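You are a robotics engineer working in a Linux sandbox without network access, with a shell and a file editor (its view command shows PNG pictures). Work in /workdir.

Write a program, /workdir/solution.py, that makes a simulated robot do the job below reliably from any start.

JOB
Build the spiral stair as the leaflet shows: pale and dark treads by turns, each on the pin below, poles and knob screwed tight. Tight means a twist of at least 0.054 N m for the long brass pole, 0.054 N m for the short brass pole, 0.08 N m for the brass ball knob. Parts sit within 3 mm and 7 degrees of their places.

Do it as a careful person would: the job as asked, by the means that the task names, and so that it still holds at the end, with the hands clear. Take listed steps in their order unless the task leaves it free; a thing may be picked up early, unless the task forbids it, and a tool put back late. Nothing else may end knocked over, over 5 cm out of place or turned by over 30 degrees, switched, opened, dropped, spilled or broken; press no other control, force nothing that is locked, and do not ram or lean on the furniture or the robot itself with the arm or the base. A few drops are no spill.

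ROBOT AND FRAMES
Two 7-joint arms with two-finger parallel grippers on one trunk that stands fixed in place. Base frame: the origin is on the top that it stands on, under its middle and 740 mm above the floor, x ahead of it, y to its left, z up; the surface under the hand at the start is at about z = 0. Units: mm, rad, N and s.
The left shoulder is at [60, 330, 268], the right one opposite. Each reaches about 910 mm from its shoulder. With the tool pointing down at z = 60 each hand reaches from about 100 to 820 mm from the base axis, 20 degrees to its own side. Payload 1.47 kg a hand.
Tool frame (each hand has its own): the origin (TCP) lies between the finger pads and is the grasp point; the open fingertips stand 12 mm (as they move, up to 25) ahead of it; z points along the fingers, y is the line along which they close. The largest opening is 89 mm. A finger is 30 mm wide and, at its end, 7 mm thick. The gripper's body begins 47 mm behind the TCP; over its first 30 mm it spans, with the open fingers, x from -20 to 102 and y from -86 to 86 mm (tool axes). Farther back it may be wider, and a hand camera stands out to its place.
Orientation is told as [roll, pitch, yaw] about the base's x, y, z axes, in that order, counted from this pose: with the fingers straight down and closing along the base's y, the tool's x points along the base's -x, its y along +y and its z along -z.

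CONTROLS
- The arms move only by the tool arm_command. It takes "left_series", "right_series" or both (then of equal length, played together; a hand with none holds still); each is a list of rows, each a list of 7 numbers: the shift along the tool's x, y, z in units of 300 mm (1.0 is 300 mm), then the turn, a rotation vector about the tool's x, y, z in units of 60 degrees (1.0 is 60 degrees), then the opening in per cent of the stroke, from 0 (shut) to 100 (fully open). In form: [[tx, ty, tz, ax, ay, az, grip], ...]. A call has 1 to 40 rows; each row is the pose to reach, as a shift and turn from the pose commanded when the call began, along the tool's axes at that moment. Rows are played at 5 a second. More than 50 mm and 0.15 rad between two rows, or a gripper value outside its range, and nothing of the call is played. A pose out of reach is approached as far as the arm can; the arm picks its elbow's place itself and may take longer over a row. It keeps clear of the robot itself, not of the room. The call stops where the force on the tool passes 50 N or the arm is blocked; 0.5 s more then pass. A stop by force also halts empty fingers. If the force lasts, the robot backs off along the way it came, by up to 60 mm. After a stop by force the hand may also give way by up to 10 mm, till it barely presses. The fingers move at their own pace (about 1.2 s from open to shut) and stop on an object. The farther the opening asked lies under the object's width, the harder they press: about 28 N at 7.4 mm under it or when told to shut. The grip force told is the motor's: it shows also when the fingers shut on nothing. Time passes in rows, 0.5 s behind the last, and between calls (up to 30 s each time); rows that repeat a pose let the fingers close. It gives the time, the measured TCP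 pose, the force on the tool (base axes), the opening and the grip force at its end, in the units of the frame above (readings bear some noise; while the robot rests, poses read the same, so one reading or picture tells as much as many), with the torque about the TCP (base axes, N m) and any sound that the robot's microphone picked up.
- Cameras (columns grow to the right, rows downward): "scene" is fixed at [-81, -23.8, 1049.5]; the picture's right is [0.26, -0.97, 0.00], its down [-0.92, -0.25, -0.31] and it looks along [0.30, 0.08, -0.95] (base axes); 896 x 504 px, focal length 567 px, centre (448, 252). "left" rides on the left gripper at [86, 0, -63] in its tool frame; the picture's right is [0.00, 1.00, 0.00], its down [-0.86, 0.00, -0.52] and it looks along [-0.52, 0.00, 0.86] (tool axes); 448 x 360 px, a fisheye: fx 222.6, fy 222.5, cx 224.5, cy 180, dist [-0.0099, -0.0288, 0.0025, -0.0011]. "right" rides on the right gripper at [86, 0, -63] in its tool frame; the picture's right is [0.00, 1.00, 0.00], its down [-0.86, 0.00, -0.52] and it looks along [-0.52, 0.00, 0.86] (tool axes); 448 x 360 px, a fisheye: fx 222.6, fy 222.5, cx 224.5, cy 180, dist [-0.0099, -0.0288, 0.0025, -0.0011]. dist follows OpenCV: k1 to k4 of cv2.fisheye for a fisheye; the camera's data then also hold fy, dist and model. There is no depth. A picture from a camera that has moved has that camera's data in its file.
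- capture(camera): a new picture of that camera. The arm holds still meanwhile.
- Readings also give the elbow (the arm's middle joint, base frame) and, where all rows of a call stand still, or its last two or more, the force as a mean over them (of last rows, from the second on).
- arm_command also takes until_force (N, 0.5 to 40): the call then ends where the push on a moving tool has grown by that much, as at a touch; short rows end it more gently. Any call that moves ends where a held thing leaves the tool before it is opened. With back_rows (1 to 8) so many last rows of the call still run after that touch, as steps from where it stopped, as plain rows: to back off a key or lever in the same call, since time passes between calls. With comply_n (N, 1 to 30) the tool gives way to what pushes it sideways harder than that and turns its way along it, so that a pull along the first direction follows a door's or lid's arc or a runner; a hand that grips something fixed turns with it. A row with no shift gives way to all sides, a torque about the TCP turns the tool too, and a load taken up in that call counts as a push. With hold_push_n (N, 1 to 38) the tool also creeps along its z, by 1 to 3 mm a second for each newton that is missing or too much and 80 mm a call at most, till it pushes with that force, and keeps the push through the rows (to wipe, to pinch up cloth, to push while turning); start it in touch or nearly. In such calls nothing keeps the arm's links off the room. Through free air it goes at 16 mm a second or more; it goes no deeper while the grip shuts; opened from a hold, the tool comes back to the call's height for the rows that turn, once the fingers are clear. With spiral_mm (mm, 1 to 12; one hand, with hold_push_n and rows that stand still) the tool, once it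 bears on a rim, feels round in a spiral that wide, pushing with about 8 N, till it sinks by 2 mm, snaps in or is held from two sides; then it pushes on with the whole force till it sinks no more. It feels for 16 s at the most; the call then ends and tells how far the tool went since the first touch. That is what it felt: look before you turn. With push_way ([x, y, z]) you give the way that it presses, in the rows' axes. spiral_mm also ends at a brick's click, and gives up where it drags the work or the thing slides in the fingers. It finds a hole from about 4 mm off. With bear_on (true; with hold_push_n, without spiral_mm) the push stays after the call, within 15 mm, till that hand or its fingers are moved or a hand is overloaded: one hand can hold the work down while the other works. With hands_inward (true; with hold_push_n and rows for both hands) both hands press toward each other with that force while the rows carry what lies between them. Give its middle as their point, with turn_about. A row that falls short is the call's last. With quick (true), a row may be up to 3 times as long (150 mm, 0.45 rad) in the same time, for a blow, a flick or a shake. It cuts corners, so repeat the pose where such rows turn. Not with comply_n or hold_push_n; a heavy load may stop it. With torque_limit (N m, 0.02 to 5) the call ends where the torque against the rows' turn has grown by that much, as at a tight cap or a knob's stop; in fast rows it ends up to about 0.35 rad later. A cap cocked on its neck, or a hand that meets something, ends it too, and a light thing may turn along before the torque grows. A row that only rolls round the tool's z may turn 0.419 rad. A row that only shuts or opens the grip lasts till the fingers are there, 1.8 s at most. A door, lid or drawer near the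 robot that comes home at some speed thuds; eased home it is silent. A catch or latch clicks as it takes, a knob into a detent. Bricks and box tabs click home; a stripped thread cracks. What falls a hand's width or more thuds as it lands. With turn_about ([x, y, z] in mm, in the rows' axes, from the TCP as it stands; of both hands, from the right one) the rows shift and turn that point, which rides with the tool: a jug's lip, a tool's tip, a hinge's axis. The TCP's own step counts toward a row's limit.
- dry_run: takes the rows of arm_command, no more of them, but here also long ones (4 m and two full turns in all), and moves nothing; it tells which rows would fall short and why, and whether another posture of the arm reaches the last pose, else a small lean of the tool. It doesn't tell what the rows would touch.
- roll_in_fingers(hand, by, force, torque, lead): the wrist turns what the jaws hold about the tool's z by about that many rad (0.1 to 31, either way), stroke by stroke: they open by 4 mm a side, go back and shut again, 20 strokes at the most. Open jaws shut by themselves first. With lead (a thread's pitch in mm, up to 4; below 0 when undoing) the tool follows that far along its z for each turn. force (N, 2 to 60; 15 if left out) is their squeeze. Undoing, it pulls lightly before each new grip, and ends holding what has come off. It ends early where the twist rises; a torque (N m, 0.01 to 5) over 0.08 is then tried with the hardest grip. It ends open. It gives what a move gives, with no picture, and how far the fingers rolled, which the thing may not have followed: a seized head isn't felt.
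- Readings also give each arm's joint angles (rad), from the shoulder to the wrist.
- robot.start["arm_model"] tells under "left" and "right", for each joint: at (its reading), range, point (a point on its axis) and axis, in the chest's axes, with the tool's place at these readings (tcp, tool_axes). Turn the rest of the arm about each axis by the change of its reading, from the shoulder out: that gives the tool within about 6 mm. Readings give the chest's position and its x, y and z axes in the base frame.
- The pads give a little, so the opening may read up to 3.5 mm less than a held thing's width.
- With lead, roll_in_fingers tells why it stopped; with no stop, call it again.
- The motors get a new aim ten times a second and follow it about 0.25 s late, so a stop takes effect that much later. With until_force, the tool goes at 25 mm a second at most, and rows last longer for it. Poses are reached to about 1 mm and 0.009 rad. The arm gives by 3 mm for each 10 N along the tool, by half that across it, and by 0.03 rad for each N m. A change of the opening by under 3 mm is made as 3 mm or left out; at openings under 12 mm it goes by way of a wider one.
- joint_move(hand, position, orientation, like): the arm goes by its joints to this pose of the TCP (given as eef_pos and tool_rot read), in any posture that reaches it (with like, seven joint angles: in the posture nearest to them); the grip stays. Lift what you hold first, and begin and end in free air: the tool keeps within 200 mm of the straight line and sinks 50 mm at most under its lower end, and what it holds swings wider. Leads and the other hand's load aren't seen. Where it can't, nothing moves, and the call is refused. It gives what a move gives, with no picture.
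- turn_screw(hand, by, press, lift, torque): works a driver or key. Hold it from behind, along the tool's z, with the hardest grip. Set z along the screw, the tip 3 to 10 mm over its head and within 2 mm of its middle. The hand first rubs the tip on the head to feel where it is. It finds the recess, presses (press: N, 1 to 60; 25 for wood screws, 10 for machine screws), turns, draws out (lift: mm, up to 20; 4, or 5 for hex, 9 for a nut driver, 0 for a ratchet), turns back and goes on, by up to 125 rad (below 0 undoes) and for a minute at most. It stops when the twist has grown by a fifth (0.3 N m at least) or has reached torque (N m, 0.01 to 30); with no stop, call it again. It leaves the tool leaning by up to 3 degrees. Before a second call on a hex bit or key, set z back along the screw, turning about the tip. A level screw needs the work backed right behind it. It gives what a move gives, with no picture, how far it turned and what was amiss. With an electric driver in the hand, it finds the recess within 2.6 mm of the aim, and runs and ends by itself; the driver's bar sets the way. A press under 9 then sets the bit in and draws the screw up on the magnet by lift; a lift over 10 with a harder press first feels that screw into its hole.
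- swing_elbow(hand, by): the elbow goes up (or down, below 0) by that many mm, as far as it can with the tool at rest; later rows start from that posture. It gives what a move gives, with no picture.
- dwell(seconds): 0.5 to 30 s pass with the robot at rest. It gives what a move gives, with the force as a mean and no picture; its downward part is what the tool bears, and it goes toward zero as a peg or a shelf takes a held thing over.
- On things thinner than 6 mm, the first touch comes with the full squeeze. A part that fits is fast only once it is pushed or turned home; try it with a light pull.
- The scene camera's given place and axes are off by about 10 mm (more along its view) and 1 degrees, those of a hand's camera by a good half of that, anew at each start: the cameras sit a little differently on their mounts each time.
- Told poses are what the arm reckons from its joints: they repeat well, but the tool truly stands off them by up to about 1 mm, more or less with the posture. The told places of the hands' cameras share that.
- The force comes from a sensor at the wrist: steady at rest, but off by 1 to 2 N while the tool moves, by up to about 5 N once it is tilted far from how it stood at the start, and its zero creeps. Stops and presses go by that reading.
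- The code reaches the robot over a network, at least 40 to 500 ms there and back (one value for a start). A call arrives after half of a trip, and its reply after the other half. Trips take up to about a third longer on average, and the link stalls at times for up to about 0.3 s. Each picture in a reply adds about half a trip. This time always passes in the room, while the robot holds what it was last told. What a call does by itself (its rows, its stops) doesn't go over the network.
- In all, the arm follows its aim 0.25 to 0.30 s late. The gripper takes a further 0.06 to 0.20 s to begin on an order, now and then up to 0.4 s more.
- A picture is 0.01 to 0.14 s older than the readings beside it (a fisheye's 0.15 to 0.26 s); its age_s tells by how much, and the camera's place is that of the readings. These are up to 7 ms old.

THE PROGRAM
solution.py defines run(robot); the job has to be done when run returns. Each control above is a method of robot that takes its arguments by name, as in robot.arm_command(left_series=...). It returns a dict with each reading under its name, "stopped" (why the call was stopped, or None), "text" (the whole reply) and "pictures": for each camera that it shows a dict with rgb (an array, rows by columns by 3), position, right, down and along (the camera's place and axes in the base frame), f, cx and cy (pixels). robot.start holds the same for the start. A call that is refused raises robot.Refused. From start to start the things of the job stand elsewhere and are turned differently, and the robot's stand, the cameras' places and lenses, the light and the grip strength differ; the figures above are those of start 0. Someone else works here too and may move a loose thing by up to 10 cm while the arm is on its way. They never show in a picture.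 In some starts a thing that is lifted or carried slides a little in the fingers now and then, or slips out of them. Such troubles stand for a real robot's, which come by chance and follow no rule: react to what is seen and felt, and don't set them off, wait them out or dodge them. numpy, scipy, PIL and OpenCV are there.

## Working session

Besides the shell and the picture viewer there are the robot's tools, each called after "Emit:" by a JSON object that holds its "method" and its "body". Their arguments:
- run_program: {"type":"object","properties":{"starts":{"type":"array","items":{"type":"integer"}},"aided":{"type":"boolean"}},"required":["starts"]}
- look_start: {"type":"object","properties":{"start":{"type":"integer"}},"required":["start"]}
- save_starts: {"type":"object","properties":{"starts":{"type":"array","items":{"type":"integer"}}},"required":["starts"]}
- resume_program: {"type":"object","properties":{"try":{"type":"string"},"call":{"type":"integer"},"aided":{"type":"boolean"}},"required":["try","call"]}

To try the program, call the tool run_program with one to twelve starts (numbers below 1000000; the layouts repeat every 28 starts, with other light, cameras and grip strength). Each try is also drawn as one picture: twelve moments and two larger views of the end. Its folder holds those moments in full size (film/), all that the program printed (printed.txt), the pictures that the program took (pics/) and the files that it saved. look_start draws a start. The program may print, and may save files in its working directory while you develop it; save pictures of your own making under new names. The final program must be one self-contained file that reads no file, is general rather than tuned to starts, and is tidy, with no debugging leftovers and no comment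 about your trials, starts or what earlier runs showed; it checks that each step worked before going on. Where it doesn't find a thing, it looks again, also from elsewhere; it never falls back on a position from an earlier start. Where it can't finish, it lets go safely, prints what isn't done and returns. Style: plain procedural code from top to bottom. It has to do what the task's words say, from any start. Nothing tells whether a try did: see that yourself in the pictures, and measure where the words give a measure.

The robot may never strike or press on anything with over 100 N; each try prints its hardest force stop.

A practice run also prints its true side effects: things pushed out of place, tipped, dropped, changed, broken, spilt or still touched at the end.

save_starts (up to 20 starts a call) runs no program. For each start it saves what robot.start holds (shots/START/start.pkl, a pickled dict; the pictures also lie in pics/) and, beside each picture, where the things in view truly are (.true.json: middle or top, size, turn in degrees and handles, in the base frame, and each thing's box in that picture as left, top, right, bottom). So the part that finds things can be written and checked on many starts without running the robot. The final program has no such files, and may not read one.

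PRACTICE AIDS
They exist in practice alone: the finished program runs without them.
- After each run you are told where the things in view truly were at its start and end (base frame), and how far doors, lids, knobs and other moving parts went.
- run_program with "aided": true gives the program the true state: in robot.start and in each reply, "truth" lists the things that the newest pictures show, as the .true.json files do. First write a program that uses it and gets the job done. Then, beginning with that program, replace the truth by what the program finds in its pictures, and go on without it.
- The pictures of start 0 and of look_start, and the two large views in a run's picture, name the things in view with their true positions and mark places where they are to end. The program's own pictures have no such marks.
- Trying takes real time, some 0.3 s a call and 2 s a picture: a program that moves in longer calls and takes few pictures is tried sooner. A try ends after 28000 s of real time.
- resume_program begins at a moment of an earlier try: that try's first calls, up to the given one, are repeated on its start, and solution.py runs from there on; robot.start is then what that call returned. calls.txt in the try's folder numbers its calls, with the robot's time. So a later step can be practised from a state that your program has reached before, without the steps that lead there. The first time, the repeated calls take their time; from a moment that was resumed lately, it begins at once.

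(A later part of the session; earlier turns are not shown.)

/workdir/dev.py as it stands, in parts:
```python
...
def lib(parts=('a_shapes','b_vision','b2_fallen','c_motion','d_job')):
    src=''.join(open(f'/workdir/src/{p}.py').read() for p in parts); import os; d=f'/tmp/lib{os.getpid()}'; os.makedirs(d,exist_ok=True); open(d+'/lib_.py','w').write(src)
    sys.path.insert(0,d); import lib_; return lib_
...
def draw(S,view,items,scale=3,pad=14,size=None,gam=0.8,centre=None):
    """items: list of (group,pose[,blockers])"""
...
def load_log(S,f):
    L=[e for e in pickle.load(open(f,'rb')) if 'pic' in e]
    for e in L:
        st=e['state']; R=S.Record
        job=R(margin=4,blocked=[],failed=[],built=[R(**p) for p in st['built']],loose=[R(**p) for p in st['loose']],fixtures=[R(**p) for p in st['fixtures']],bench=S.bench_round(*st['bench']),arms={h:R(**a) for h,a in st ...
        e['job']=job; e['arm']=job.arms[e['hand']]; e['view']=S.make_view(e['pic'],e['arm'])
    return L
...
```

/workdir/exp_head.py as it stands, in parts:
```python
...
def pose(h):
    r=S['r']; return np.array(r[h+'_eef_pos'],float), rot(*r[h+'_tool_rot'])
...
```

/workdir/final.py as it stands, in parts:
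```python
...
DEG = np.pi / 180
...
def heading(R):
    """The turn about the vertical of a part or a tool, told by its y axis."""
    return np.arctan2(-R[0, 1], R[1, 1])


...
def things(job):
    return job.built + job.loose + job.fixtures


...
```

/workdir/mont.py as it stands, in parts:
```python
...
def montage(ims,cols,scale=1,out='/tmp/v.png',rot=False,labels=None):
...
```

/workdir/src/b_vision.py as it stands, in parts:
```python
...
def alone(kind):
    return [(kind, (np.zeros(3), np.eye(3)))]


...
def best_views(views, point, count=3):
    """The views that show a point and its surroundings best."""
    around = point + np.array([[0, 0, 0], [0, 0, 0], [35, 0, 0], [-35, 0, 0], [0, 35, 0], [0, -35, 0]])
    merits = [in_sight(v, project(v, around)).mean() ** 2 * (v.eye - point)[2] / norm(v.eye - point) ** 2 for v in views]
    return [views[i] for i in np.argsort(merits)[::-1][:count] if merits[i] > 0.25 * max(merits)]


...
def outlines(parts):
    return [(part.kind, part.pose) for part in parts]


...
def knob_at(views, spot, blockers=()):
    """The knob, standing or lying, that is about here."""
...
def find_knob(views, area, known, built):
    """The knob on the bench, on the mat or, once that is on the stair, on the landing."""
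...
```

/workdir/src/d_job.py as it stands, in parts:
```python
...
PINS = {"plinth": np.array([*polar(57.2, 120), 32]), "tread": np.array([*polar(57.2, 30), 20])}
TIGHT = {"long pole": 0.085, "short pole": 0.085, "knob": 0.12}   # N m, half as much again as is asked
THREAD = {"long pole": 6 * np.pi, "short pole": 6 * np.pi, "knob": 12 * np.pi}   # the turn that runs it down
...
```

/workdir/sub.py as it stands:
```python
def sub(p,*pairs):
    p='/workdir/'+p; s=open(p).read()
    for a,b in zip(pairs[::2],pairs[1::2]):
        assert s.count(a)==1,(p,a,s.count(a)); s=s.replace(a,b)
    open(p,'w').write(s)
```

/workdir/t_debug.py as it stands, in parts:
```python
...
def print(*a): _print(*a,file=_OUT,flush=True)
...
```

```bash
cd /workdir; python - <<'E'
from sub import sub
sub('src/d_job.py','TIGHT = {"long pole": 0.085, "short pole": 0.085, "knob": 0.12}   # N m, half as much again as is asked','TIGHT = {"long pole": 0.085, "short pole": 0.085, "knob": 0.135}   # N m, over half as much again as is asked')
E
grep -n "landing is on" -A40 runs/042_start153/debug.txt | cut -c1-260; grep -n "tread 6 is on" -A45 runs/042_start152/debug.txt | cut -c1-200
```

```text
198:landing is on
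199-knob: no hand has room to take it
200-  [682] find_fallen knob at [214.0, 349.0]: [212.9, 331.3, 9.0] y90.9 l81.0 q0.44
201-  [682] take_stock True 6v 19s stair [275.5, -27.9, 10.0] y1.5 l0.0 kno0.44/l81
202-knob: no hand has room to take it
203-  [709] take_stock True 6v 14s stair [275.9, -27.8, 10.0] y1.5 l0.0 kno0.60/l81
204-  [709] choose knob: [213.0, 330.3, 19.0] y90.6 l81.0 8.7s left y-2 l52 w24 to [227.1, 218.8, 19.0] y45.0 l81.0 > left y180 l53 w24 to [294.0, 180.8, 10.0] y-135.0 l0.0 > left y-0 l0 w24
205-  [721] pick_up [212.5, 330.5, 19.0] y94.3 l81.0 q0.69 w23.5
206-  [724] see_load q0.69/0.69 d[0.0, 0.0, 0.0] r[0.0, 0.0, 0.0] w23.5
207-  [727] feel True off [0.1, -0.0, 6.0] F[-0.7, 1.2, -0.2] w23.5
208-  [737] feel True off [0.1, 0.0, 0.6] F[-0.9, 0.9, -0.1] w40.5
209-  [740] pick_up [228.3, 217.5, 19.0] y43.6 l81.0 q0.64 w23.2
210-  [745] see_load q0.64/0.64 d[0.0, 0.0, 0.0] r[0.0, 0.0, 0.0] w23.2
211-  [748] feel True off [0.0, 0.1, 6.8] F[-1.1, 1.5, -0.6] w23.2
212-  [761] pick_up [296.6, 179.6, 10.0] y-135.1 l0.1 q0.60 w23.2
213-  [767] see_load q0.60/0.60 d[0.0, 0.0, 0.0] r[0.0, 0.0, 0.0] w23.2
214-  [767] line_up stair [277.1, -29.4, 10.0] y1.8 l0.0 axis [276.3, -29.4, 244.0] tool [276.2, -29.3, 277.6] y-0.1 l179.7
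215-  [771] feel True off [0.4, -0.1, 8.7] F[-0.3, 0.5, 0.2] w23.2
216-  [774] feel True off [-0.5, -0.2, 8.9] F[-0.5, 0.6, 0.2] w23.2
217-  [777] feel True off [0.9, -0.2, 8.9] F[-0.5, 0.5, 0.3] w23.2
218-  [780] feel True off [-1.7, -0.8, 6.0] F[-0.8, -2.2, -0.5] w23.2
219-  [782] feel True off [-1.2, 0.0, 7.0] F[-2.8, -1.0, 0.3] w23.2
220-    785 roll_in_fingers ['time: 1779.1', 'fingers rolled: 5.428', 'strokes: 4', 'stopped: the twist at the wrist rose to the torque asked for'] [275.0, -29.5, 278.0] [278.6, -429.1, 250.5]
221-knob is on
222-calls 789 real 1725 robot 1785.4
87:tread 6 is on
88-  [300] choose tread 7: [225.1, 169.1, 10.5] y-15.0 l0.8 0.2s left y-135 l28 w24
89-  [315] pick_up [225.9, 169.2, 10.1] y-14.8 l0.6 q0.82 w23.5
90-  [319] see_load q0.86/0.86 d[0.1, 0.5, -0.0] r[0.5, -0.2, -0.4] w23.5
91-  [319] line_up stair [325.2, -80.7, 10.0] y1.3 l0.0 axis [325.4, -80.8, 141.0] tool [310.1, -76.4, 171.2] y165.7 l151.7
92-  [323] feel True off [-0.3, -0.0, 5.5] F[-0.2, -0.2, -0.4] w23.5
93-  [326] feel True off [-0.4, -0.1, 6.7] F[0.2, -0.2, 0.8] w23.5
94-  [329] feel True off [0.2, -0.4, 7.1] F[-0.2, -0.2, 0.9] w23.5
95-  [332] feel True off [0.1, -0.1, 4.5] F[0.1, -3.8, -2.0] w23.5
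96-  [335] feel True off [0.7, 0.3, 5.6] F[-0.2, 0.0, -0.4] w23.5
97-  [338] feel True off [0.4, 0.5, 6.6] F[-0.1, 0.3, 0.7] w23.5
98-  [341] feel True off [-0.2, -0.3, 7.2] F[0.2, 0.4, 0.1] w23.5
99-  [344] feel True off [-0.0, -0.1, 7.6] F[-0.2, 0.0, 0.6] w23.5
100-  [347] feel True off [0.8, -0.1, 8.1] F[0.7, 0.1, 1.1] w23.5
101-  [350] feel True off [-0.6, -0.9, 6.5] F[0.0, -0.7, 0.8] w23.5
102-  [353] feel True off [0.2, -0.2, 7.5] F[0.4, -0.9, 0.8] w23.5
103-  [356] feel True off [0.4, 0.3, 6.8] F[0.7, -1.3, 0.1] w23.5
104-  [359] feel True off [0.3, -0.2, 7.2] F[1.3, -0.9, 1.3] w23.5
105-  [362] feel True off [-0.2, 0.4, 7.7] F[1.1, -0.4, 0.9] w23.5
106-  [365] feel True off [0.1, 0.2, 7.4] F[1.0, 0.0, 0.7] w23.5
107-  [368] feel True off [-0.5, 0.6, 7.5] F[1.2, 0.2, 1.1] w23.5
108-  [371] feel True off [-0.5, -0.9, 8.3] F[0.6, -0.3, 0.9] w23.5
109-  [374] feel True off [-0.7, 0.9, 6.6] F[0.1, 0.4, 0.4] w23.5
110-  [377] feel True off [-0.1, 0.1, 7.8] F[0.0, 0.3, 0.2] w23.5
111-tread 7: it does not go on; lining it up again
112-  [383] see_load q0.85/0.85 d[-0.9, 0.3, 0.2] r[0.0, -1.9, 0.3] w23.5
113-  [383] line_up stair [325.2, -80.5, 10.0] y1.3 l0.0 axis [325.4, -80.8, 141.0] tool [309.9, -75.9, 171.2] y165.9 l149.8
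114-  [387] feel True off [-0.3, 0.0, 5.9] F[0.0, 0.7, 0.2] w23.5
115-  [390] feel True off [-0.1, -0.1, 7.0] F[-0.4, 0.0, 0.5] w23.5
116-  [393] feel True off [-0.2, -0.0, 6.6] F[0.0, -0.1, 0.6] w23.5
117-  [396] feel True off [0.6, -0.5, 6.2] F[-0.9, -1.6, 0.1] w23.5
118-  [399] feel False off [0.2, 0.3, 0.6] F[0.2, -0.1, 0.2] w23.5
119-  [401] see_load q0.87/0.87 d[0.4, -0.2, -0.1] r[-0.1, -0.2, 0.1] w23.5
120-  [401] turn_to_pin 0.04 q0.78 below y-88.5 z179.5
121-  [403] feel True off [0.5, 0.2, 3.3] F[-0.1, 0.1, 1.1] w23.5
122-  [404] see_load q0.89/0.89 d[-0.4, 0.0, 0.2] r[-0.1, -0.0, 0.1] w23.5
123-  [404] turn_to_pin 0.19 q0.80 below y-88.3 z171.5
124-  [407] check_seated q0.84 d[0.0, 0.4, 1.6] r[2.2, 0.1, -0.3]
125-tread 7 is on
126-  [407] choose short pole: [382.9, 264.4, 10.0] y-0.0 l0.1 0.2s left y30 l0 w12
127-  [417] pick_up [382.9, 265.0, 9.9] y0.0 l0.1 q0.66 w11.9
128-  [421] see_load q0.59/0.59 d[-0.3, -0.1, -0.0] r[0.0, 0.5, -0.0] w11.9
129-  [421] line_up stair [324.8, -79.9, 10.0] y1.0 l0.0 axis [324.3, -79.6, 158.0] tool [323.1, -80.2, 234.8] y30.1 l179.6
130-  [425] feel True off [1.0, 0.4, 2.4] F[1.4, 0.3, 0.2] w11.9
131-  [427] feel True off [-0.7, -0.2, 3.7] F[1.7, -0.3, 0.8] w11.9
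132-    429 roll_in_fingers ['time: 962.9', 'fingers rolled: 1.885', 'strokes: 3', 'stopped: the twist at the wrist rose to the torque asked for'] [324.0, -79.4, 233.7] [329.8, -478.5, 250.0]
```

```bash
cd /workdir; sed -n 290,450p src/d_job.py
```

```text
    arms = {name: Record(**vars(real)) for name, real in job.arms.items()}
    for ghost in arms.values():
        ghost.aim = tool if ghost.name == arm.name else rest_pose(job, ghost)
        ghost.q, ghost.width, ghost.grip = posture(ghost, ghost.aim), OPENING * 0.89, OPENING
    arms[arm.name].held, arms[arm.name].in_hand = part, grip and invert(grip.pose)
    return Record(**{**vars(job), "arms": arms}), arms[arm.name]


def clouds_for(job, arm, part):
    """The obstacles for a hand that works on a part: all, and those other than the stair's poles."""
    resting = imagine(job, arm, rest_pose(job, arm), part)
    return obstacles(*resting), obstacles(*resting, [other for other in job.built if other.kind in POLE_BODY])


def holds_at(job, part, pose, grips):
    """The holds that have room to take a part from a pose, the best first."""
    found, rise = [], hover(job, pose)
    for arm in job.arms.values():
        clouds = clouds_for(job, arm, part)
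        for grip in grips:
            tool = chain(pose, grip.pose)
            gap = room(job, arm, tool, grip, rise, clouds[int(on_pole(job, pose))])
            failures = sum(arm is other and at_pose(tool, tried, 10, 0.4) for other, tried in job.failed)
            if gap > job.margin and failures < 2 and (grip.mounts or not on_pole(job, pose)):
                found.append(Record(arm=arm, grip=grip, over=shifted(drawn_back(tool, grip), rise * UP), clouds=clouds,
                                    merit=min(gap, 12) - grip.mark - 20 * failures - norm(tool[0] - arm.points[0]) / 60))
    return sorted(found, key=lambda hold: -hold.merit)


def beside_stair(job, kind, seat, tool):
    """The tool's pose that holds a part clear over the stair and so far aside that the camera sees the stud."""
    tops = np.vstack([spheres_at(part.kind, part.pose) for part in job.built])
    clear = max(tip_height(job) + 10, (tops[:, 2] + tops[:, 3]).max() + 6 if kind in WEDGE else 0)
    toward_camera = tool[1][:, 0] * [1, 1, 0] / norm(tool[1][:2, 0])
    return shifted(tool, toward_camera * (42 if kind in WEDGE else -22) + (clear - seat[0][2]) * UP)


def first_that_fits(job, part, holds, goals, on_stair=False):
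    """The first hold with room and a clear way to bring a part to one of these poses, as a move."""
    for hold in holds:
        arm, grip = hold.arm, hold.grip
        for goal in goals:
            tool = chain(goal, grip.pose)
            over = beside_stair(job, part.kind, goal, tool) if on_stair else shifted(tool, HOVER * UP)
            if (arm.side * (tool[0][1] - job.bench.middle[1]) < 200
                    and room(job, arm, tool, grip, over[0][2] - tool[0][2] + 15, hold.clouds[on_stair]) > 5
                    and find_route(*imagine(job, arm, hold.over, part, grip), over)):
                if not find_route(*imagine(job, arm, rest_pose(job, arm)), hold.over):
                    break
                if find_route(*imagine(job, arm, over), rest_pose(job, arm)):
                    return Record(arm=arm, grip=grip, goal=goal, on_stair=on_stair)
    return None


def places_for(job, part, turns):
    """Poses, turned like these about the vertical, in which a part touches the mat where that is freest."""
    cloud = np.vstack([spheres_at(other.kind, other.pose) for other in things(job) + job.blocked if other is not part])
    spots = np.array([[*(job.bench.middle + [x, y]), MAT_TOP] for x in range(-40, 111, 15) for y in range(-330, 331, 15)])
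    merits = np.minimum((cdist(spots[:, :2], cloud[:, :2]) - cloud[:, 3]).min(1), 110) - norm(spots - part.pose[0]) / 25
    middle, poses = SPHERES[part.kind][:, :3].mean(0), []
    for _ in range(5):
        spot = spots[merits.argmax()]
        merits[norm(spots - spot) < 70] = -np.inf
        for R in [spin(a) @ R for R in turns for a in np.arange(0, 360, 45) * DEG]:
            poses.append((spot - [*(R @ middle)[:2], lowest(part.kind, R)], R))
    return [pose for pose in poses if sphere_gap(spheres_at(part.kind, pose), cloud) > 8]


def has_fallen(part):
    return part.kind in WEDGE and lean(part.pose[1]) > 40 * DEG


def resting_places(job, part):
    """Where a part can be put down: upright or, a round one, lying. A fallen step is let go on an edge,
    so tilted that it settles upright."""
    if has_fallen(part):
        way = turn_between(part.pose[1], upright(part.pose[1][:, 2]) @ part.pose[1])
        return [pose for tilt in (40, 55)
                for pose in places_for(job, part, [turn(way * (1 - tilt * DEG / norm(way))) @ part.pose[1]])]
    lying = [] if part.kind in WEDGE else [KNOB_LYING if part.kind == "knob" else turn([0, 90 * DEG, 0])]
    return places_for(job, part, [np.eye(3)]) + (places_for(job, part, lying) if lying else [])


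def moves_by_way_of(job, step, part, pose, places, stops):
    """Moves that bring a part from a pose on to the stair, putting it down at so many of these places between."""
    if not stops:
        grips = [grip for grip in GRIPS[part.kind] if grip.mounts and (part.kind in WEDGE or lean(pose[1]) < 0.3)]
        last = first_that_fits(job, part, holds_at(job, part, pose, grips), seats(job, step), True)
        return last and [last]
    hopeful = list(places)
    for hold in holds_at(job, part, pose, GRIPS[part.kind])[:20]:
        while first := first_that_fits(job, part, [hold], hopeful):
            rest = moves_by_way_of(job, step, part, first.goal, places, stops - 1)
            if rest:
                return [first] + rest
            hopeful = [place for place in hopeful if place is not first.goal]
    return None


def shift_aside(job, part, places):
    """The move, if there is one, that brings a part to one of these places."""
    grips = PINCHES[part.kind] if has_fallen(part) else GRIPS[part.kind]
    return list(filter(None, [first_that_fits(job, part, holds_at(job, part, part.pose, grips), places)]))


def choose(job, step):
    """The part to take for a step, and the fewest moves that get it on to the stair or, if it has fallen, upright.
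    One that has fallen or lies on something else comes first. Failing all that, it is shifted just as it lies,
    or else a part next to it is; as a last resort the hand makes do with less room."""
    parts = [part for part in job.loose if part.kind == step.kind and (step.kind != "tread" or part.pale == step.pale)]
    parts.sort(key=lambda part: norm(part.pose[0] - job.built[0].pose[0]))
    astray = [part for part in parts if has_fallen(part) or middle_of(part)[2] > SPHERES[part.kind][:, 2].mean() + MAT_TOP + 5]
    for group in (astray, [part for part in parts if all(part is not other for other in astray)]):
        for stops in range(3):
            for part in group:
                if not has_fallen(part):
                    moves = moves_by_way_of(job, step, part, part.pose, resting_places(job, part) if stops else [], stops)
                else:
                    moves = [] if stops else shift_aside(job, part, resting_places(job, part))
                if moves:
                    return part, moves
    neighbours = [other for other in job.loose if any(0 < norm(middle_of(other) - middle_of(part)) < 130 for part in parts)]
    for part in parts + neighbours:
        if moves := shift_aside(job, part, resting_places(job, part) + places_for(job, part, [part.pose[1]])):
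            return part, moves
    if parts and job.margin:
        return choose(Record(**{**vars(job), "margin": 0}), step)
    raise Trouble("no hand has room to take it" if parts else "it is not to be seen")


# ---------------------------------------------------------------- taking and putting down

def check_hold(job, arm):
    if arm.width < 1.2:
        raise Trouble(f"the {release(job, arm).kind} is no longer in the fingers")


def height_over(arm, tool):
    return arm.pose[0][2] - tool[0][2]


def rise(job, arm, by):
    move(job, arm, shifted(arm.aim, by * UP), 20)


def see_again(job, part, view):
    """Measure a part from close by, just before it is taken."""
    blockers = outlines(other for other in things(job) if other is not part)
    if part.kind == "knob":
        ball_middle = outward(part.pose, BALL_MIDDLE * UP)
        seen = best_fit([view], "knob", [part.pose], (8, 8, 0.1, 0.002, 0.002, 0.3), blockers)
        other = knob_at([view], ball_middle, blockers)
        seen = other if other.quality > seen.quality + 0.05 else seen
        if seen.pose[1][:, 2] @ part.pose[1][:, 2] < 0.9:
            raise Trouble("it lies another way than it seemed")
    else:
        guesses = [shifted(part.pose, [dx, dy, 0]) for dx, dy in ((0, 0), (3, 0), (-3, 0), (0, 3), (0, -3))]
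        freedom = ((8, 8, 1, 0.03, 0.03, 0.1) if part.kind in WEDGE else
                   (8, 8, 0.3, 0.002, 0.002, 0.1 if lean(part.pose[1]) > 0.3 else 1e-4))
        seen = best_fit([view], part.kind, guesses, freedom, blockers)
    if seen.quality < (0.42 if part.kind in WEDGE and not has_fallen(part) else 0.33):
```

```bash
cd /workdir; cat why2.py; cat dev.py | head -60; sed -n 1,3p runs/042_start153/debug.txt | cut -c1-300; grep -n "kno" runs/042_start153/debug.txt | head -8 | cut -c1-50; python - <<'E'
import pickle,numpy as np
L=pickle.load(open('/workdir/runs/042_start153/log.pkl','rb'))
last=None
for e in L:
    k=[p for p in e['state']['loose'] if p['kind']=='knob']
    t=[(t['centre'],t['yaw'],t['tilt']) for t in e.get('truth') or [] if 'knob' in t['name']]
    s=(str([np.round(p['pose'][0],1) for p in k]),str(t) if t else (last[1] if last else ''))
    if s!=last: print(e['n'],e['where'][-3:],s)
    last=s
E
```

```text
import sys; sys.path.insert(0,'/workdir')
from dev import *
import mock
S=lib(); from lib_ import *
L=load_log(S,f'/workdir/runs/{sys.argv[1]}/log.pkl'); e=[e for e in L if e['n']<=int(sys.argv[2])][-1]
job=e['job']; job.steps=leaflet()[-e['state']['nsteps']:]; job.failed=[]; step=job.steps[0]
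print(step.name,job.bench.middle,[(p.kind,np.round(p.pose[0]).tolist()) for p in job.loose+job.fixtures])
part=[p for p in job.loose if p.kind==step.kind and (p.kind!='tread' or p.pale==step.pale)][0]
print(np.round(part.pose[0],1),round(heading(part.pose[1])/DEG),round(lean(part.pose[1])/DEG),np.round(part.pose[1][:,2],2))
best=[]
for arm in job.arms.values():
    cl=clouds_for(job,arm,part)
    for g in GRIPS[part.kind]:
        tool=chain(part.pose,g.pose); gap=room(job,arm,tool,g,75,cl[0])
        if gap>-50: best.append((round(float(gap),1),arm.name,g.width,round(heading(tool[1])/DEG),round(180-lean(tool[1])/DEG),posture(arm,tool) is not None and mock.explain(S,job,arm,posture(arm,tool),tool,40,cl[0]),bool(find_route(*imagine(job,arm,rest_pose(job,arm)),shifted(tool,75*UP)))))
for b in sorted(best,key=lambda b:-b[0])[:10]: print(b)
try: print(choose(job,step)[1][0].grip.width)
except Trouble as t: print(t)
print([t for t in e['truth'] if 'tread' in t['name'] and t['centre'][0]<220])
if len(sys.argv)>3:
    arm=job.arms[sys.argv[3]]; print(np.round(arm.limits.T,2)); cl=clouds_for(job,arm,part)
    for g in GRIPS[part.kind]:
        tool=chain(part.pose,g.pose)
        if tool[1][2,2]<-.5 and (tool[0]-250*tool[1][:,2])[0]>190:
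            qs=[posture(arm,shifted(tool,75*UP)),posture(arm,tool)]
            print(round(heading(tool[1])/DEG),round(180-lean(tool[1])/DEG),g.width,[None if q is None else np.round(q,2).tolist() for q in qs], qs[1] is not None and mock.explain(S,job,arm,qs[1],tool,40,cl[0]))
import sys,glob,pickle,time,types,numpy as np,cv2
sys.path.insert(0,'/workdir')
from mont import montage
def lib(parts=('a_shapes','b_vision','b2_fallen','c_motion','d_job')):
    src=''.join(open(f'/workdir/src/{p}.py').read() for p in parts); import os; d=f'/tmp/lib{os.getpid()}'; os.makedirs(d,exist_ok=True); open(d+'/lib_.py','w').write(src)
    sys.path.insert(0,d); import lib_; return lib_
def load_survey(S,f):
    D,T=pickle.load(open(f,'rb')); arms={h:S.Record(name=h,mount=np.zeros(6)) for h in S.HANDS}; V=[]
    for d in D:
        a=arms[d['hand']]; a.pose=d['tool']; a.width=d['width']; V.append(S.make_view(d['pic'],a))
    return V,T,arms
def draw(S,view,items,scale=3,pad=14,size=None,gam=0.8,centre=None):
    """items: list of (group,pose[,blockers])"""
    U=[S.seen_edges(view,*it)[1] for it in items]; uv=np.vstack(U)
    if not len(uv): return np.zeros((10,10,3),np.uint8)
    lo=np.maximum(uv.min(0)-pad,0).astype(int); hi=np.minimum(uv.max(0)+pad,[448,360]).astype(int)
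    im=(255*(view.rgb[lo[1]:hi[1],lo[0]:hi[0]]/255.)**gam).astype(np.uint8)
    if size: scale=size/max(im.shape[:2])
    im=cv2.resize(im,None,fx=scale,fy=scale,interpolation=cv2.INTER_CUBIC)
    for u,c in zip(U,[(255,0,255),(0,255,255),(0,255,0)]*20):
        for q in (u-lo+.5)*scale-.5: cv2.circle(im,tuple(np.round(q*4).astype(int)),3,c,-1,cv2.LINE_AA,2)
    return im[::-1,::-1]
def load_log(S,f):
    L=[e for e in pickle.load(open(f,'rb')) if 'pic' in e]
    for e in L:
        st=e['state']; R=S.Record
        job=R(margin=4,blocked=[],failed=[],built=[R(**p) for p in st['built']],loose=[R(**p) for p in st['loose']],fixtures=[R(**p) for p in st['fixtures']],bench=S.bench_round(*st['bench']),arms={h:R(**a) for h,a in st['arms'].items()})
        e['job']=job; e['arm']=job.arms[e['hand']]; e['view']=S.make_view(e['pic'],e['arm'])
    return L
def full(S,view,items=(),scale=2,gam=0.8):
    im=(255*(view.rgb/255.)**gam).astype(np.uint8); im=cv2.resize(im,None,fx=scale,fy=scale,interpolation=cv2.INTER_CUBIC)
    for it,c in zip(items,[(255,0,255),(0,255,255),(0,255,0)]*20):
        for q in (S.seen_edges(view,*it)[1]+.5)*scale-.5: cv2.circle(im,tuple(np.round(q*4).astype(int)),2,c,-1,cv2.LINE_AA,2)
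    return im[::-1,::-1]
  [56] find_fallen knob at [216.0, 341.0]: none
  [56] take_stock False 12v 18s stair [275.4, -29.8, 10.0] y0.1 l0.0 tre0.82P tre0.81D tre0.80P tre0.79P tre0.77D tre0.76P tre0.73D tre0.73P tre0.71P tre0.68D lan0.68 tre0.67D lon0.53 sho0.46
  [81] find_fallen knob at [213.0, 349.0]: [211.6, 332.2, 9.0] y89.0 l81.0 q0.45
1:  [56] find_fallen knob at [216.0, 341.0]: none
3:  [81] find_fallen knob at [213.0, 349.0]: [211.
4:  [81] take_stock True 6v 18s stair [274.8, -28.
199:knob: no hand has room to take it
200:  [682] find_fallen knob at [214.0, 349.0]: [2
201:  [682] take_stock True 6v 19s stair [275.5, -
202:knob: no hand has room to take it
203:  [709] take_stock True 6v 14s stair [275.9, -
3 ['find_bench', 'tour', 'look'] ('[]', '[([211.0, 346.0, 21.0], -138.0, 81)]')
81 ['step', 'long pole'] ('[array([211.6, 332.2,   9. ])]', '[([211.0, 346.0, 21.0], -138.0, 81)]')
688 ['survey', 'tour', 'look'] ('[array([212.9, 331.3,   9. ])]', '[([211.0, 346.0, 21.0], -138.0, 81)]')
716 ['g', 'pick_up', 'look'] ('[array([213. , 330.3,  19. ])]', '[([211.0, 346.0, 21.0], -138.0, 81)]')
724 ['try_step', 'put_down', 'look'] ('[array([212.5, 330.5,  19. ])]', '[([238.0, 229.0, 96.0], 174.0, 81)]')
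734 ['g', 'pick_up', 'look'] ('[array([227.2, 218.8,  19. ])]', '[([238.0, 229.0, 21.0], 172.0, 81)]')
745 ['try_step', 'put_down', 'look'] ('[array([228.3, 217.5,  19. ])]', '[([294.0, 181.0, 100.0], 38.0, 2)]')
756 ['g', 'pick_up', 'look'] ('[array([294. , 180.9,  10. ])]', '[([295.0, 180.0, 26.0], 38.0, 0)]')
767 ['g', 'line_up', 'look'] ('[array([296.6, 179.6,  10. ])]', '[([298.0, -28.0, 279.0], 172.0, 0)]')
```

```bash
cd /workdir; cat src/b2_fallen.py; grep -n "def knob_at" -B3 -A75 src/b_vision.py
```

```text
# ---------------------------------------------------------------- finding a part that has fallen

VOXEL = 3.0
VOLUME = (46, 100, 100)   # cells along z, y and x


def directions(count):
    """Unit vectors spread evenly from straight up to straight down."""
    z, angle = np.linspace(1, -1, count), np.arange(count) * np.pi * (3 - np.sqrt(5))
    return np.c_[np.sqrt(1 - z * z) * np.cos(angle), np.sqrt(1 - z * z) * np.sin(angle), z]


WAYS = directions(70)[:35]


def evidence(views, corner, known):
    """For each cell of a volume and each of WAYS: how well the pictures show an edge there that runs that way
    and belongs to no known part."""
    cells = corner + VOXEL * np.indices(VOLUME).reshape(3, -1).T[:, ::-1]
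    total, count = np.zeros((len(WAYS), len(cells)), np.float32), np.full(len(cells), 0.7, np.float32)
    for view in views:
        field = edge_field(view.even, 4.0) * view.open[..., None]
        for kind, pose in known:
            for u, v in np.round(seen_edges(view, alone(kind), pose)[1]).astype(int):
                field[v - 2:v + 3, u - 2:u + 3] = 0
        waves = [(np.cos(a), np.sin(a)) for a in np.arange(12) * 30 * DEG]
        maps = np.array([cv2.GaussianBlur(cv2.dilate(np.clip(-field @ wave, 0, 1) ** 2, np.ones((4, 4))), (0, 0), 1.2)
                         for wave in waves])
        uv = project(view, cells)
        seen = np.flatnonzero(in_sight(view, uv.reshape(-1, VOLUME[2], 2)))
        u, v = np.ceil(uv[seen]).astype(int).T
        rates = np.array([project(view, cells[seen] + e) - uv[seen] for e in np.eye(3)], np.float32).T
        for layer, way in zip(total, WAYS.astype(np.float32)):
            along = rates @ way
            layer[seen] += maps[np.round(np.arctan2(along[1], along[0]) / (15 * DEG)).astype(int) % 12, v, u]
        count[seen] += 1
    return (255 * total / count).astype(np.uint16)


def squared_up(pose):
    """The same pose of a round part, with its x axis pointing as far down as it can."""
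    axis = pose[1][:, 2]
    return pose[0], spin(np.arctan2(axis[1], axis[0])) @ turn([0, lean(pose[1]), 0])


def find_fallen(views, kind, spot, known):
    """A part within 100 mm of a spot, however it lies, or None."""
    corner = np.array([*(spot - VOXEL * np.array(VOLUME[1:]) / 2), 0])
    volume = evidence(best_views(views, np.array([*spot, 30]), 5), corner, known)
    strides, span, found = np.array([1, VOLUME[2], VOLUME[1] * VOLUME[2]]), 15 * VOLUME[1] * VOLUME[2], []
    for up in (directions(280) if kind in WEDGE else
               [turn([0, -a * DEG, 0])[:, 2] for a in range(0 if kind == "knob" else 54, 121, 6)]):
        eye = 1e4 * (up + 0.2 * upright(up)[0])
        points, ways = outline(SHAPES[kind], eye, 2.0)
        low = (points @ up).min()
        keep = np.flatnonzero(~hidden(SHAPES[kind], points, eye, -0.12) & (points @ up < low + 85))
        keep = keep[np.linspace(0, len(keep) - 1, 60).astype(int)]
        for R in [spin(a) @ upright(up) for a in np.arange(0, 360, 12 if kind in WEDGE else 5) * DEG]:
            turned = points[keep] @ R.T
            least = np.array([*turned[:, :2].min(0), low])
            steps = np.round((turned - least) / VOXEL).astype(int)
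            scores = np.zeros(span, np.uint16)
            for layer, offset in zip(abs(ways[keep] @ R.T @ WAYS.T).argmax(1), steps @ strides):
                scores += volume[layer, offset:offset + span]
            scores = scores.reshape(-1, *VOLUME[1:])[:, :VOLUME[1] - steps[:, 1].max(), :VOLUME[2] - steps[:, 0].max()]
            best = np.unravel_index(scores.argmax(), scores.shape)
            found.append((int(scores[best]), corner + VOXEL * np.array(best[::-1]) - least, R))
    guesses = []
    for _, p, R in sorted(found, key=lambda entry: -entry[0])[:400]:
        if len(guesses) < 16 and not any(at_pose((p, R), guess, 8, 0.3) for guess in guesses):
            guesses.append((p, R))
    parts = [best_fit(best_views(views, guess[0], 4), kind, [guess], (20, 20, 20, 0.3, 0.3, 0.3), known) for guess in guesses]
    part = max((part for part in parts if part.quality > GOOD and (kind not in POLE_BODY or is_brass(views, part))),
               key=lambda part: part.quality, default=None)
    if part and kind == "knob":
        part = knob_at(best_views(views, part.pose[0], 4), outward(part.pose, BALL_MIDDLE * UP), known)
        return part if vacant(outward(part.pose, BALL_MIDDLE * UP), known) else None
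    if part and kind in POLE_BODY:
        ends = [part.pose, chain(part.pose, ((POLE_BODY[kind] + STUD) * UP, turn([np.pi, 0, 0])))]
        guesses = [chain(pose, (slide * UP, np.eye(3))) for pose in ends for slide in range(-9, 10, 3)]
        part = best_fit(best_views(views, part.pose[0], 4), kind, guesses, (3, 3, 3, 0.05, 0.05, 0.05), known)
        part.pose = squared_up(part.pose)
    return part
413-    return apart(sorted(found, key=lambda part: -part.quality))
414-
415-
416:def knob_at(views, spot, blockers=()):
417-    """The knob, standing or lying, that is about here."""
418-    floor = FLOORS[abs(FLOORS + 12 - spot[2]).argmin()]
419-    turns = [np.eye(3)] + [spin(a) @ KNOB_LYING for a in np.arange(0, 360, 20) * DEG]
420-    guesses = [(np.array([*(spot - along * R[:, 2])[:2], floor - lowest("knob", R)]), R)
421-               for R in turns for along in (12, BALL_MIDDLE)]
422-    return best_fit(views, "knob", guesses, (8, 8, 0.1, 0.002, 0.002, 0.3), blockers)
423-
424-
425-def vacant(spot, known):
426-    """Whether a spot lies outside all the known outlines."""
427-    return all(sphere_gap(spheres_at(kind, pose), np.array([[*spot, 0]])) > 3 for kind, pose in known)
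428-
429-
430-def find_knob(views, area, known, built):
431-    """The knob on the bench, on the mat or, once that is on the stair, on the landing."""
432-    found = []
433-    for z in FLOORS[:3 if built[-1].kind == "landing" else 2] + 12:
434-        for xy in peaks(plan(views, area, z) + plan(views, area, z, [12]), area, 5):
435-            spot = np.array([*xy, z])
436-            near = best_views(views, spot)
437-            if near and vacant(spot, known):
438-                found.append(knob_at(near, spot, outlines(built)))
439-    return max(found, key=lambda part: part.quality, default=None)
440-
441-
442-def is_brass(views, pole):
443-    """Whether there is brass all along a supposed pole, which looks duller the more it is seen end on."""
444-    axis = outward(pole.pose, np.linspace(25, POLE_BODY[pole.kind] - 5, 10)[:, None] * UP)
445-    total = np.zeros(len(axis))
446-    for view in best_views(views, axis[5], 4):
447-        uv = project(view, axis)
448-        least = 0.25 + 0.4 * norm(np.cross(axis - view.eye, pole.pose[1][:, 2])) / norm(axis - view.eye)
449-        total += in_sight(view, uv) * (sample(cv2.dilate(cv2.blur(view.brass, (3, 3)), np.ones((3, 3))), uv[None])[0] - least)
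450-    return (total > 0).mean() > 0.85
451-
452-
453-def find_pole(views, area, kind, built, poles):
454-    """A pole that stands upright on the mat or on the plinth, other than these."""
455-    found = []
456-    for xy in peaks(np.min([plan(views, area, z) for z in (45, 65, 85)], 0), area, 10):
457-        near = best_views(views, np.array([*xy, 80]), 4)
458-        floor = MAT_TOP + SLAB_TOP * (abs(inward(built[0].pose, np.array([*xy, MAT_TOP]))).max() < 80)
459-        if near and all(norm(xy - part.pose[0][:2]) > 30 for part in built + poles):
460-            guesses = [(np.array([*(xy + shift), floor]), np.eye(3)) for shift in ((0, 0), (4, 0), (-4, 0), (0, 4), (0, -4))]
461-            found.append(best_fit(near, kind, guesses, (8, 8, 0.3, 0.005, 0.005, 0.001), outlines(built + poles)))
462-    return max((pole for pole in found if pole.quality > 0.3 and is_brass(views, pole)),
463-               key=lambda pole: pole.quality, default=None)
```

```bash
cd /workdir; cat > kn.py <<'E'
import sys; sys.path.insert(0,'/workdir')
from dev import *
S=lib(); from lib_ import *
L=load_log(S,'/workdir/runs/042_start153/log.pkl')
ims=[]
for lo,hi in ((0,56),(57,81),(655,682),(683,709)):
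    E=[e for e in L if lo<=e['n']<=hi]
    job=[e for e in L if e['n']>hi][0]['job']
    for e in E: e['arm'].mount=job.arms[e['hand']].mount
    V=[e['view'] for e in E]
    c=np.array([211.,350,22]); near=best_views(V,c,4)
    for z in (12,22):
        k=knob_at(near,np.array([211,350,z]),outlines(job.built)); print(lo,hi,len(V),z,np.round(k.pose[0],1),round(heading(k.pose[1])/DEG),round(k.quality,2))
    k2=find_knob(V,(45,535,-500,440),outlines([p for p in things(job) if p.kind!='knob']),job.built); print('   find',k2 and (np.round(k2.pose[0],1),round(k2.quality,2)))
    ims+=[draw(S,v,[(alone('knob'),k.pose)],size=250,pad=20) for v in near]
cv2.imwrite('/tmp/v.png',montage(ims,4)[...,::-1])
E
sed -n 1,20p mont.py; python kn.py; grep -n "^GOOD\|^FLOORS" src/*.py; grep -n "def plan" -A32 src/b_vision.py; grep -n "def best_views" -A14 src/b_vision.py
```

```text
import sys,pickle,cv2,numpy as np
def montage(ims,cols,scale=1,out='/tmp/v.png',rot=False,labels=None):
    ims=[cv2.resize(np.ascontiguousarray(i[::-1,::-1] if rot else i),None,fx=scale,fy=scale,interpolation=cv2.INTER_CUBIC) for i in ims]
    h=max(i.shape[0] for i in ims); w=max(i.shape[1] for i in ims)
    M=np.zeros((h*((len(ims)+cols-1)//cols),w*cols,3),np.uint8)
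    for k,i in enumerate(ims):
        i=np.ascontiguousarray(i)
        if labels: cv2.putText(i,str(labels[k]),(3,14),0,0.5,(255,255,0),1)
        M[k//cols*h:k//cols*h+i.shape[0],k%cols*w:k%cols*w+i.shape[1]]=i
    cv2.imwrite(out,M[...,::-1])
0 56 12 12 [204.5 356.5   9. ] -68 0.24
0 56 12 22 [205.  352.4  19. ] -48 0.13
   find (array([204. , 325.3,   9. ]), np.float64(0.35))
57 81 6 12 [212.7 331.5   9. ] 91 0.44
57 81 6 22 [213.2 330.3  19. ] 91 0.55
   find (array([209.2, 357.7,  19. ]), np.float64(0.49))
655 682 7 12 [211.8 349.8   0. ] 0 0.43
655 682 7 22 [213.9 330.4  19. ] 96 0.53
   find (array([210.6, 358.1,  19. ]), np.float64(0.44))
683 709 6 12 [212.8 330.9   9. ] 91 0.45
683 709 6 22 [213.5 330.1  19. ] 93 0.6
   find (array([209.2, 357.6,  19. ]), np.float64(0.52))
src/b_vision.py:248:GOOD = 0.52   # the quality at which an outline counts as found
src/b_vision.py:250:FLOORS = MAT_TOP + np.array([-MAT_TOP, 0, BOSS_TOP + 11 * RISE + 4.5, SLAB_TOP])   # bench, mat, landing and plinth
264:def plan(views, area, z, radii=None):
265-    """Over an area (x0, x1, y0, y1) at a height: how well rings of these radii show, or else how brassy it is."""
266-    x, y = np.meshgrid(np.arange(area[0], area[1], CELL), np.arange(area[2], area[3], CELL))
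267-    cells = np.dstack([x, y, np.full_like(x, z)])
268-    total, weights = np.zeros(x.shape), np.full(x.shape, 0.3)
269-    for view in views:
270-        uv = project(view, cells)
271-        slant = norm(cells[..., :2] - view.eye[:2]) / (view.eye[2] - z)
272-        weight = cv2.erode(in_sight(view, uv).astype(np.uint8), np.ones((9, 9))) * np.clip(1.5 - slant, 0, 1) ** 2
273-        if radii:
274-            field = edge_field(sample(view.even, uv), 2.5)
275-            value = sum(cv2.filter2D(field[..., i], -1, kernel) for i, kernel in enumerate(ring_kernel(radii)))
276-        else:
277-            value = cv2.erode(cv2.GaussianBlur(sample(view.brass, uv), (0, 0), 1), np.ones((3, 3)))
278-        total, weights = total + weight * value, weights + weight
279-    return total / weights
280-
281-
282-def peaks(values, area, count):
283-    """The places of a plan's highest peaks."""
284-    values = values.astype(np.float32)
285-    rows, columns = np.nonzero(values == cv2.dilate(values, np.ones((15, 15))))
286-    order = np.argsort(-values[rows, columns])[:count]
287-    return np.c_[area[0] + columns[order] * CELL, area[2] + rows[order] * CELL]
288-
289-
290-def best_views(views, point, count=3):
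291-    """The views that show a point and its surroundings best."""
292-    around = point + np.array([[0, 0, 0], [0, 0, 0], [35, 0, 0], [-35, 0, 0], [0, 35, 0], [0, -35, 0]])
293-    merits = [in_sight(v, project(v, around)).mean() ** 2 * (v.eye - point)[2] / norm(v.eye - point) ** 2 for v in views]
294-    return [views[i] for i in np.argsort(merits)[::-1][:count] if merits[i] > 0.25 * max(merits)]
295-
296-
290:def best_views(views, point, count=3):
291-    """The views that show a point and its surroundings best."""
292-    around = point + np.array([[0, 0, 0], [0, 0, 0], [35, 0, 0], [-35, 0, 0], [0, 35, 0], [0, -35, 0]])
293-    merits = [in_sight(v, project(v, around)).mean() ** 2 * (v.eye - point)[2] / norm(v.eye - point) ** 2 for v in views]
294-    return [views[i] for i in np.argsort(merits)[::-1][:count] if merits[i] > 0.25 * max(merits)]
295-
296-
297-def best_fit(views, kind, guesses, freedom, blockers=()):
298-    """The part that comes of the best of several guesses."""
299-    poses = [fit(views, alone(kind), guess, freedom, blockers=blockers) for guess in guesses]
300-    marks = [quality(views, alone(kind), pose, blockers) for pose in poses]
301-    return Record(kind=kind, pose=poses[int(np.argmax(marks))], quality=max(marks))
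302-
303-
304-def outlines(parts):Traceback (most recent call last):
  File "/workdir/kn.py", line 16, in <module>
    cv2.imwrite('/tmp/v.png',montage(ims,4)[...,::-1])
                             ~~~~~~~~~~~~~~^^^^^^^^^^
TypeError: 'NoneType' object is not subscriptable
```

```bash
cd /workdir; sed -i "s|^cv2.imwrite.*|montage(ims,4)|" kn.py; python kn.py >/dev/null
```

```text
(no output)
```

View /tmp/v.png

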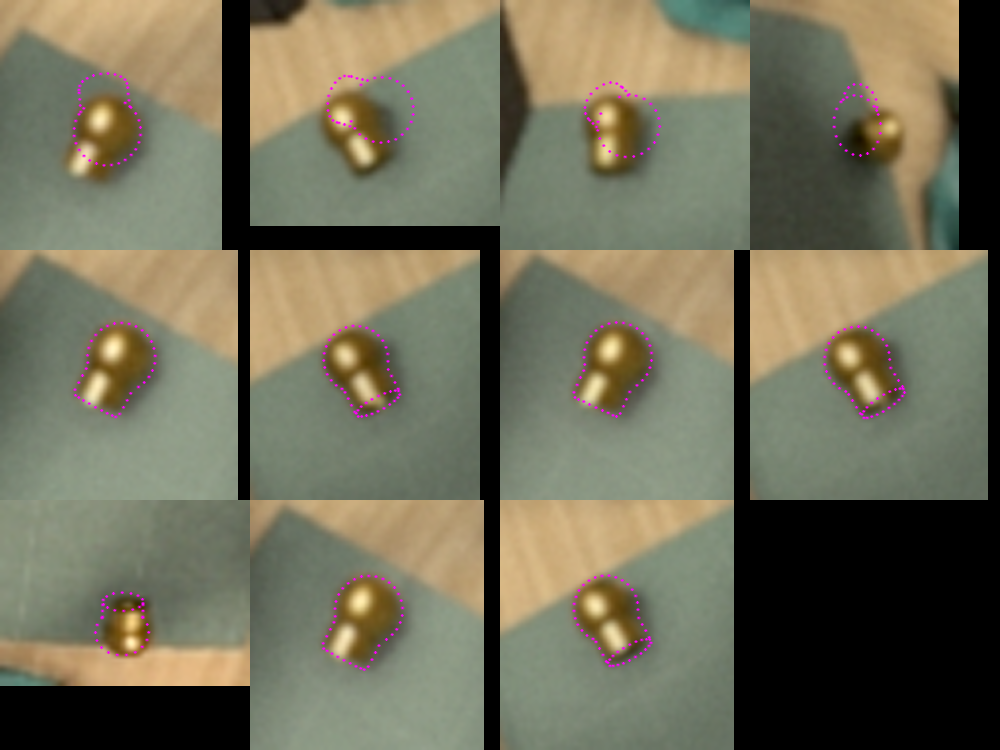

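```bash
cd /workdir; sed -n 1,135p src/b_vision.py; grep -n "def middle_of" -A4 src/*.py
```

```text
# ---------------------------------------------------------------- pictures

COLOUR_MIX = np.array([[0.3, 0.4, 0.2], [1.5, -1.5, 0], [0.5, 0.5, -1]], np.float32)


def edge_field(colour, floor=1.5):
    """Each pixel's edge direction, as the cosine and sine of its double; strong and weak edges count alike."""
    gx, gy = (cv2.Sobel(colour, cv2.CV_32F, dx, 1 - dx, scale=1 / 8) for dx in (1, 0))
    xx, yy, xy = (gx * gx).sum(2), (gy * gy).sum(2), (gx * gy).sum(2)
    return np.dstack([xx - yy, 2 * xy]) / (cv2.GaussianBlur(xx + yy, (0, 0), 1.0) + (xx + yy) + 2 * floor ** 2)[..., None] * 2


def make_view(picture, arm):
    """A hand camera's picture with all that is needed to lay outlines over it."""
    rgb = np.asarray(picture["rgb"], np.float32)
    u, _, vt = np.linalg.svd(np.array([picture["right"], picture["down"], picture["along"]], float).T)
    even = cv2.GaussianBlur(16 * np.sqrt(rgb + 4) @ COLOUR_MIX.T, (0, 0), 0.6)
    field = edge_field(even, 2.5)
    view = Record(arm=arm, tool=arm.pose, width=arm.width, rgb=rgb, colour=rgb @ COLOUR_MIX.T, even=even, field=field,
                  soft_field=cv2.GaussianBlur(field, (0, 0), 1.3), told=(np.array(picture["position"], float), u @ vt),
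                  focus=np.array([picture["f"], picture.get("fy", picture["f"])]), lens=np.array(picture["dist"]),
                  centre=np.array([picture["cx"], picture["cy"]]))
    mount_view(view)
    view.brass = np.log((rgb[..., 1] + 6) / (rgb[..., 2] + 6))
    view.brass -= np.median(view.brass[view.open > 0])
    return view


def mount_view(view):
    """Set where the camera was, and which of its pixels show something other than the hand."""
    view.eye, view.axes = chain(view.told, (view.arm.mount[:3], turn(view.arm.mount[3:])))
    view.open = np.zeros(view.rgb.shape[:2], np.uint8)
    cv2.circle(view.open, tuple(int(c) for c in view.centre), 219, 1, -1)
    view.open[:3] = view.open[305:] = 0
    for box in hand_boxes(view.width)[:8]:
        uv = project(view, outward(view.tool, hand_corners(box[None] + [-1, 1, -1, 1, 0, 1])))
        cv2.fillConvexPoly(view.open, cv2.convexHull(np.round(uv).astype(np.int32)), 0)


def project(view, points):
    X = (points - view.eye) @ view.axes
    r = np.maximum(np.hypot(X[..., 0], X[..., 1]), 1e-9)
    angle = np.arctan2(r, X[..., 2])
    a2, k = np.minimum(angle, 1.35) ** 2, view.lens
    return (X[..., :2] * (angle * (1 + a2 * (k[0] + a2 * (k[1] + a2 * (k[2] + a2 * k[3])))) / r)[..., None] * view.focus
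            + view.centre)


def sample(image, uv, how=cv2.INTER_LINEAR):
    """An image's values at a table of pixel positions."""
    uv = uv.astype(np.float32)
    return cv2.remap(image, uv[..., 0], uv[..., 1], how)


def in_sight(view, uv):
    return sample(view.open, uv.reshape(-1, uv.shape[-2], 2), cv2.INTER_NEAREST).reshape(uv.shape[:-1]) > 0


# ---------------------------------------------------------------- outlines

def outline(solids, eye, spacing):
    """Points and directions along a shape's edges and silhouettes, as seen from the eye."""
    points, ways = [], []

    def line(a, b):
        a, b = np.array(a, float), np.array(b, float)
        count = int(norm(b - a) / spacing) + 1
        points.append(a + (np.arange(count)[:, None] + 0.5) / count * (b - a))
        ways.append(np.tile((b - a) / norm(b - a), (count, 1)))

    def ring(middle, r, u, v):
        angles = np.linspace(0, 2 * np.pi, int(2 * np.pi * r / spacing) + 3, endpoint=False)[:, None]
        points.append(middle + r * (np.cos(angles) * u + np.sin(angles) * v))
        ways.append(np.cos(angles) * v - np.sin(angles) * u)

    for s in solids:
        if s.form == "prism":
            for a, b in zip(s.corners, np.roll(s.corners, -1, 0)):
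                line([*a, s.z0], [*b, s.z0])
                line([*a, s.z1], [*b, s.z1])
        elif s.form == "ball":
            sight = (eye - s.middle) / norm(eye - s.middle)
            u = np.cross(sight, [0.02, 0.01, 1])
            sine = s.r / norm(eye - s.middle)
            ring(s.middle + sight * s.r * sine, s.r * np.sqrt(1 - sine ** 2), u / norm(u), np.cross(sight, u) / norm(u))
        else:
            for z in s.rims:
                ring(np.array([*s.xy, z]), s.r, *np.eye(3)[:2])
            toward = eye[:2] - s.xy
            if s.form == "rod" and norm(toward) > s.r:
                for angle in np.arctan2(toward[1], toward[0]) + np.array([-1, 1]) * np.arccos(s.r / norm(toward)):
                    xy = s.xy + polar(s.r, angle / DEG)
                    line([*xy, s.z0], [*xy, s.z1])
    return np.vstack(points), np.vstack(ways)


def hidden(solids, points, eye, grow):
    """Which points a shape, grown by that much, hides from the eye."""
    sight, out = eye - points, np.zeros(len(points), bool)
    climb = np.where(abs(sight[:, 2]) < 1e-9, 1e-9, sight[:, 2])
    for s in solids:
        if s.form == "ball":
            t = np.clip(((s.middle - points) * sight).sum(1) / (sight * sight).sum(1), 0, 1)
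            out |= norm(points + t[:, None] * sight - s.middle) < s.r + grow
        elif s.form != "rim":
            ta, tb = (s.z0 - grow - points[:, 2]) / climb, (s.z1 + grow - points[:, 2]) / climb
            first, last = np.maximum(np.minimum(ta, tb), 0), np.minimum(np.maximum(ta, tb), 1)
            if s.form == "rod":
                offset, way = points[:, :2] - s.xy, sight[:, :2]
                t = np.clip(-(offset * way).sum(1) / np.maximum((way * way).sum(1), 1e-9), first, np.maximum(first, last))
                out |= (first < last) & (norm(offset + t[:, None] * way) < s.r + grow)
            else:
                sides = np.roll(s.corners, -1, 0) - s.corners
                normals = sides[:, ::-1] * [1, -1] / norm(sides)[:, None]
                rate = sight[:, :2] @ normals.T
                rate[abs(rate) < 1e-9] = 1e-9
                t = ((normals * s.corners).sum(1) + grow - points[:, :2] @ normals.T) / rate
                out |= np.maximum(first, np.where(rate < 0, t, 0).max(1)) < np.minimum(last, np.where(rate > 0, t, 1).min(1))
    return out


def seen_edges(view, group, pose, blockers=()):
    """The visible edge points of a group of (kind, pose within the group), with their pixels and normals."""
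    members = [(kind, chain(pose, inner)) for kind, inner in group]
    points, ways = [], []
    for kind, where in members:
        eye = inward(where, view.eye)
        p, w = outline(SHAPES[kind], eye, max(norm(eye) / 110, 1.0))
        own = ~hidden(SHAPES[kind], p, eye, -0.12)
        p, w = outward(where, p[own]), w[own] @ where[1].T
        free = np.ones(len(p), bool)
        for other_kind, other in members + list(blockers):
            if other is not where:
                free &= ~hidden(SHAPES[other_kind], inward(other, p), inward(other, view.eye), 0.3)
        points.append(p[free])
src/b_vision.py:308:def middle_of(part):
src/b_vision.py-309-    return outward(part.pose, SPHERES[part.kind][:, :3].mean(0))
src/b_vision.py-310-
src/b_vision.py-311-
src/b_vision.py-312-def apart(parts):
```

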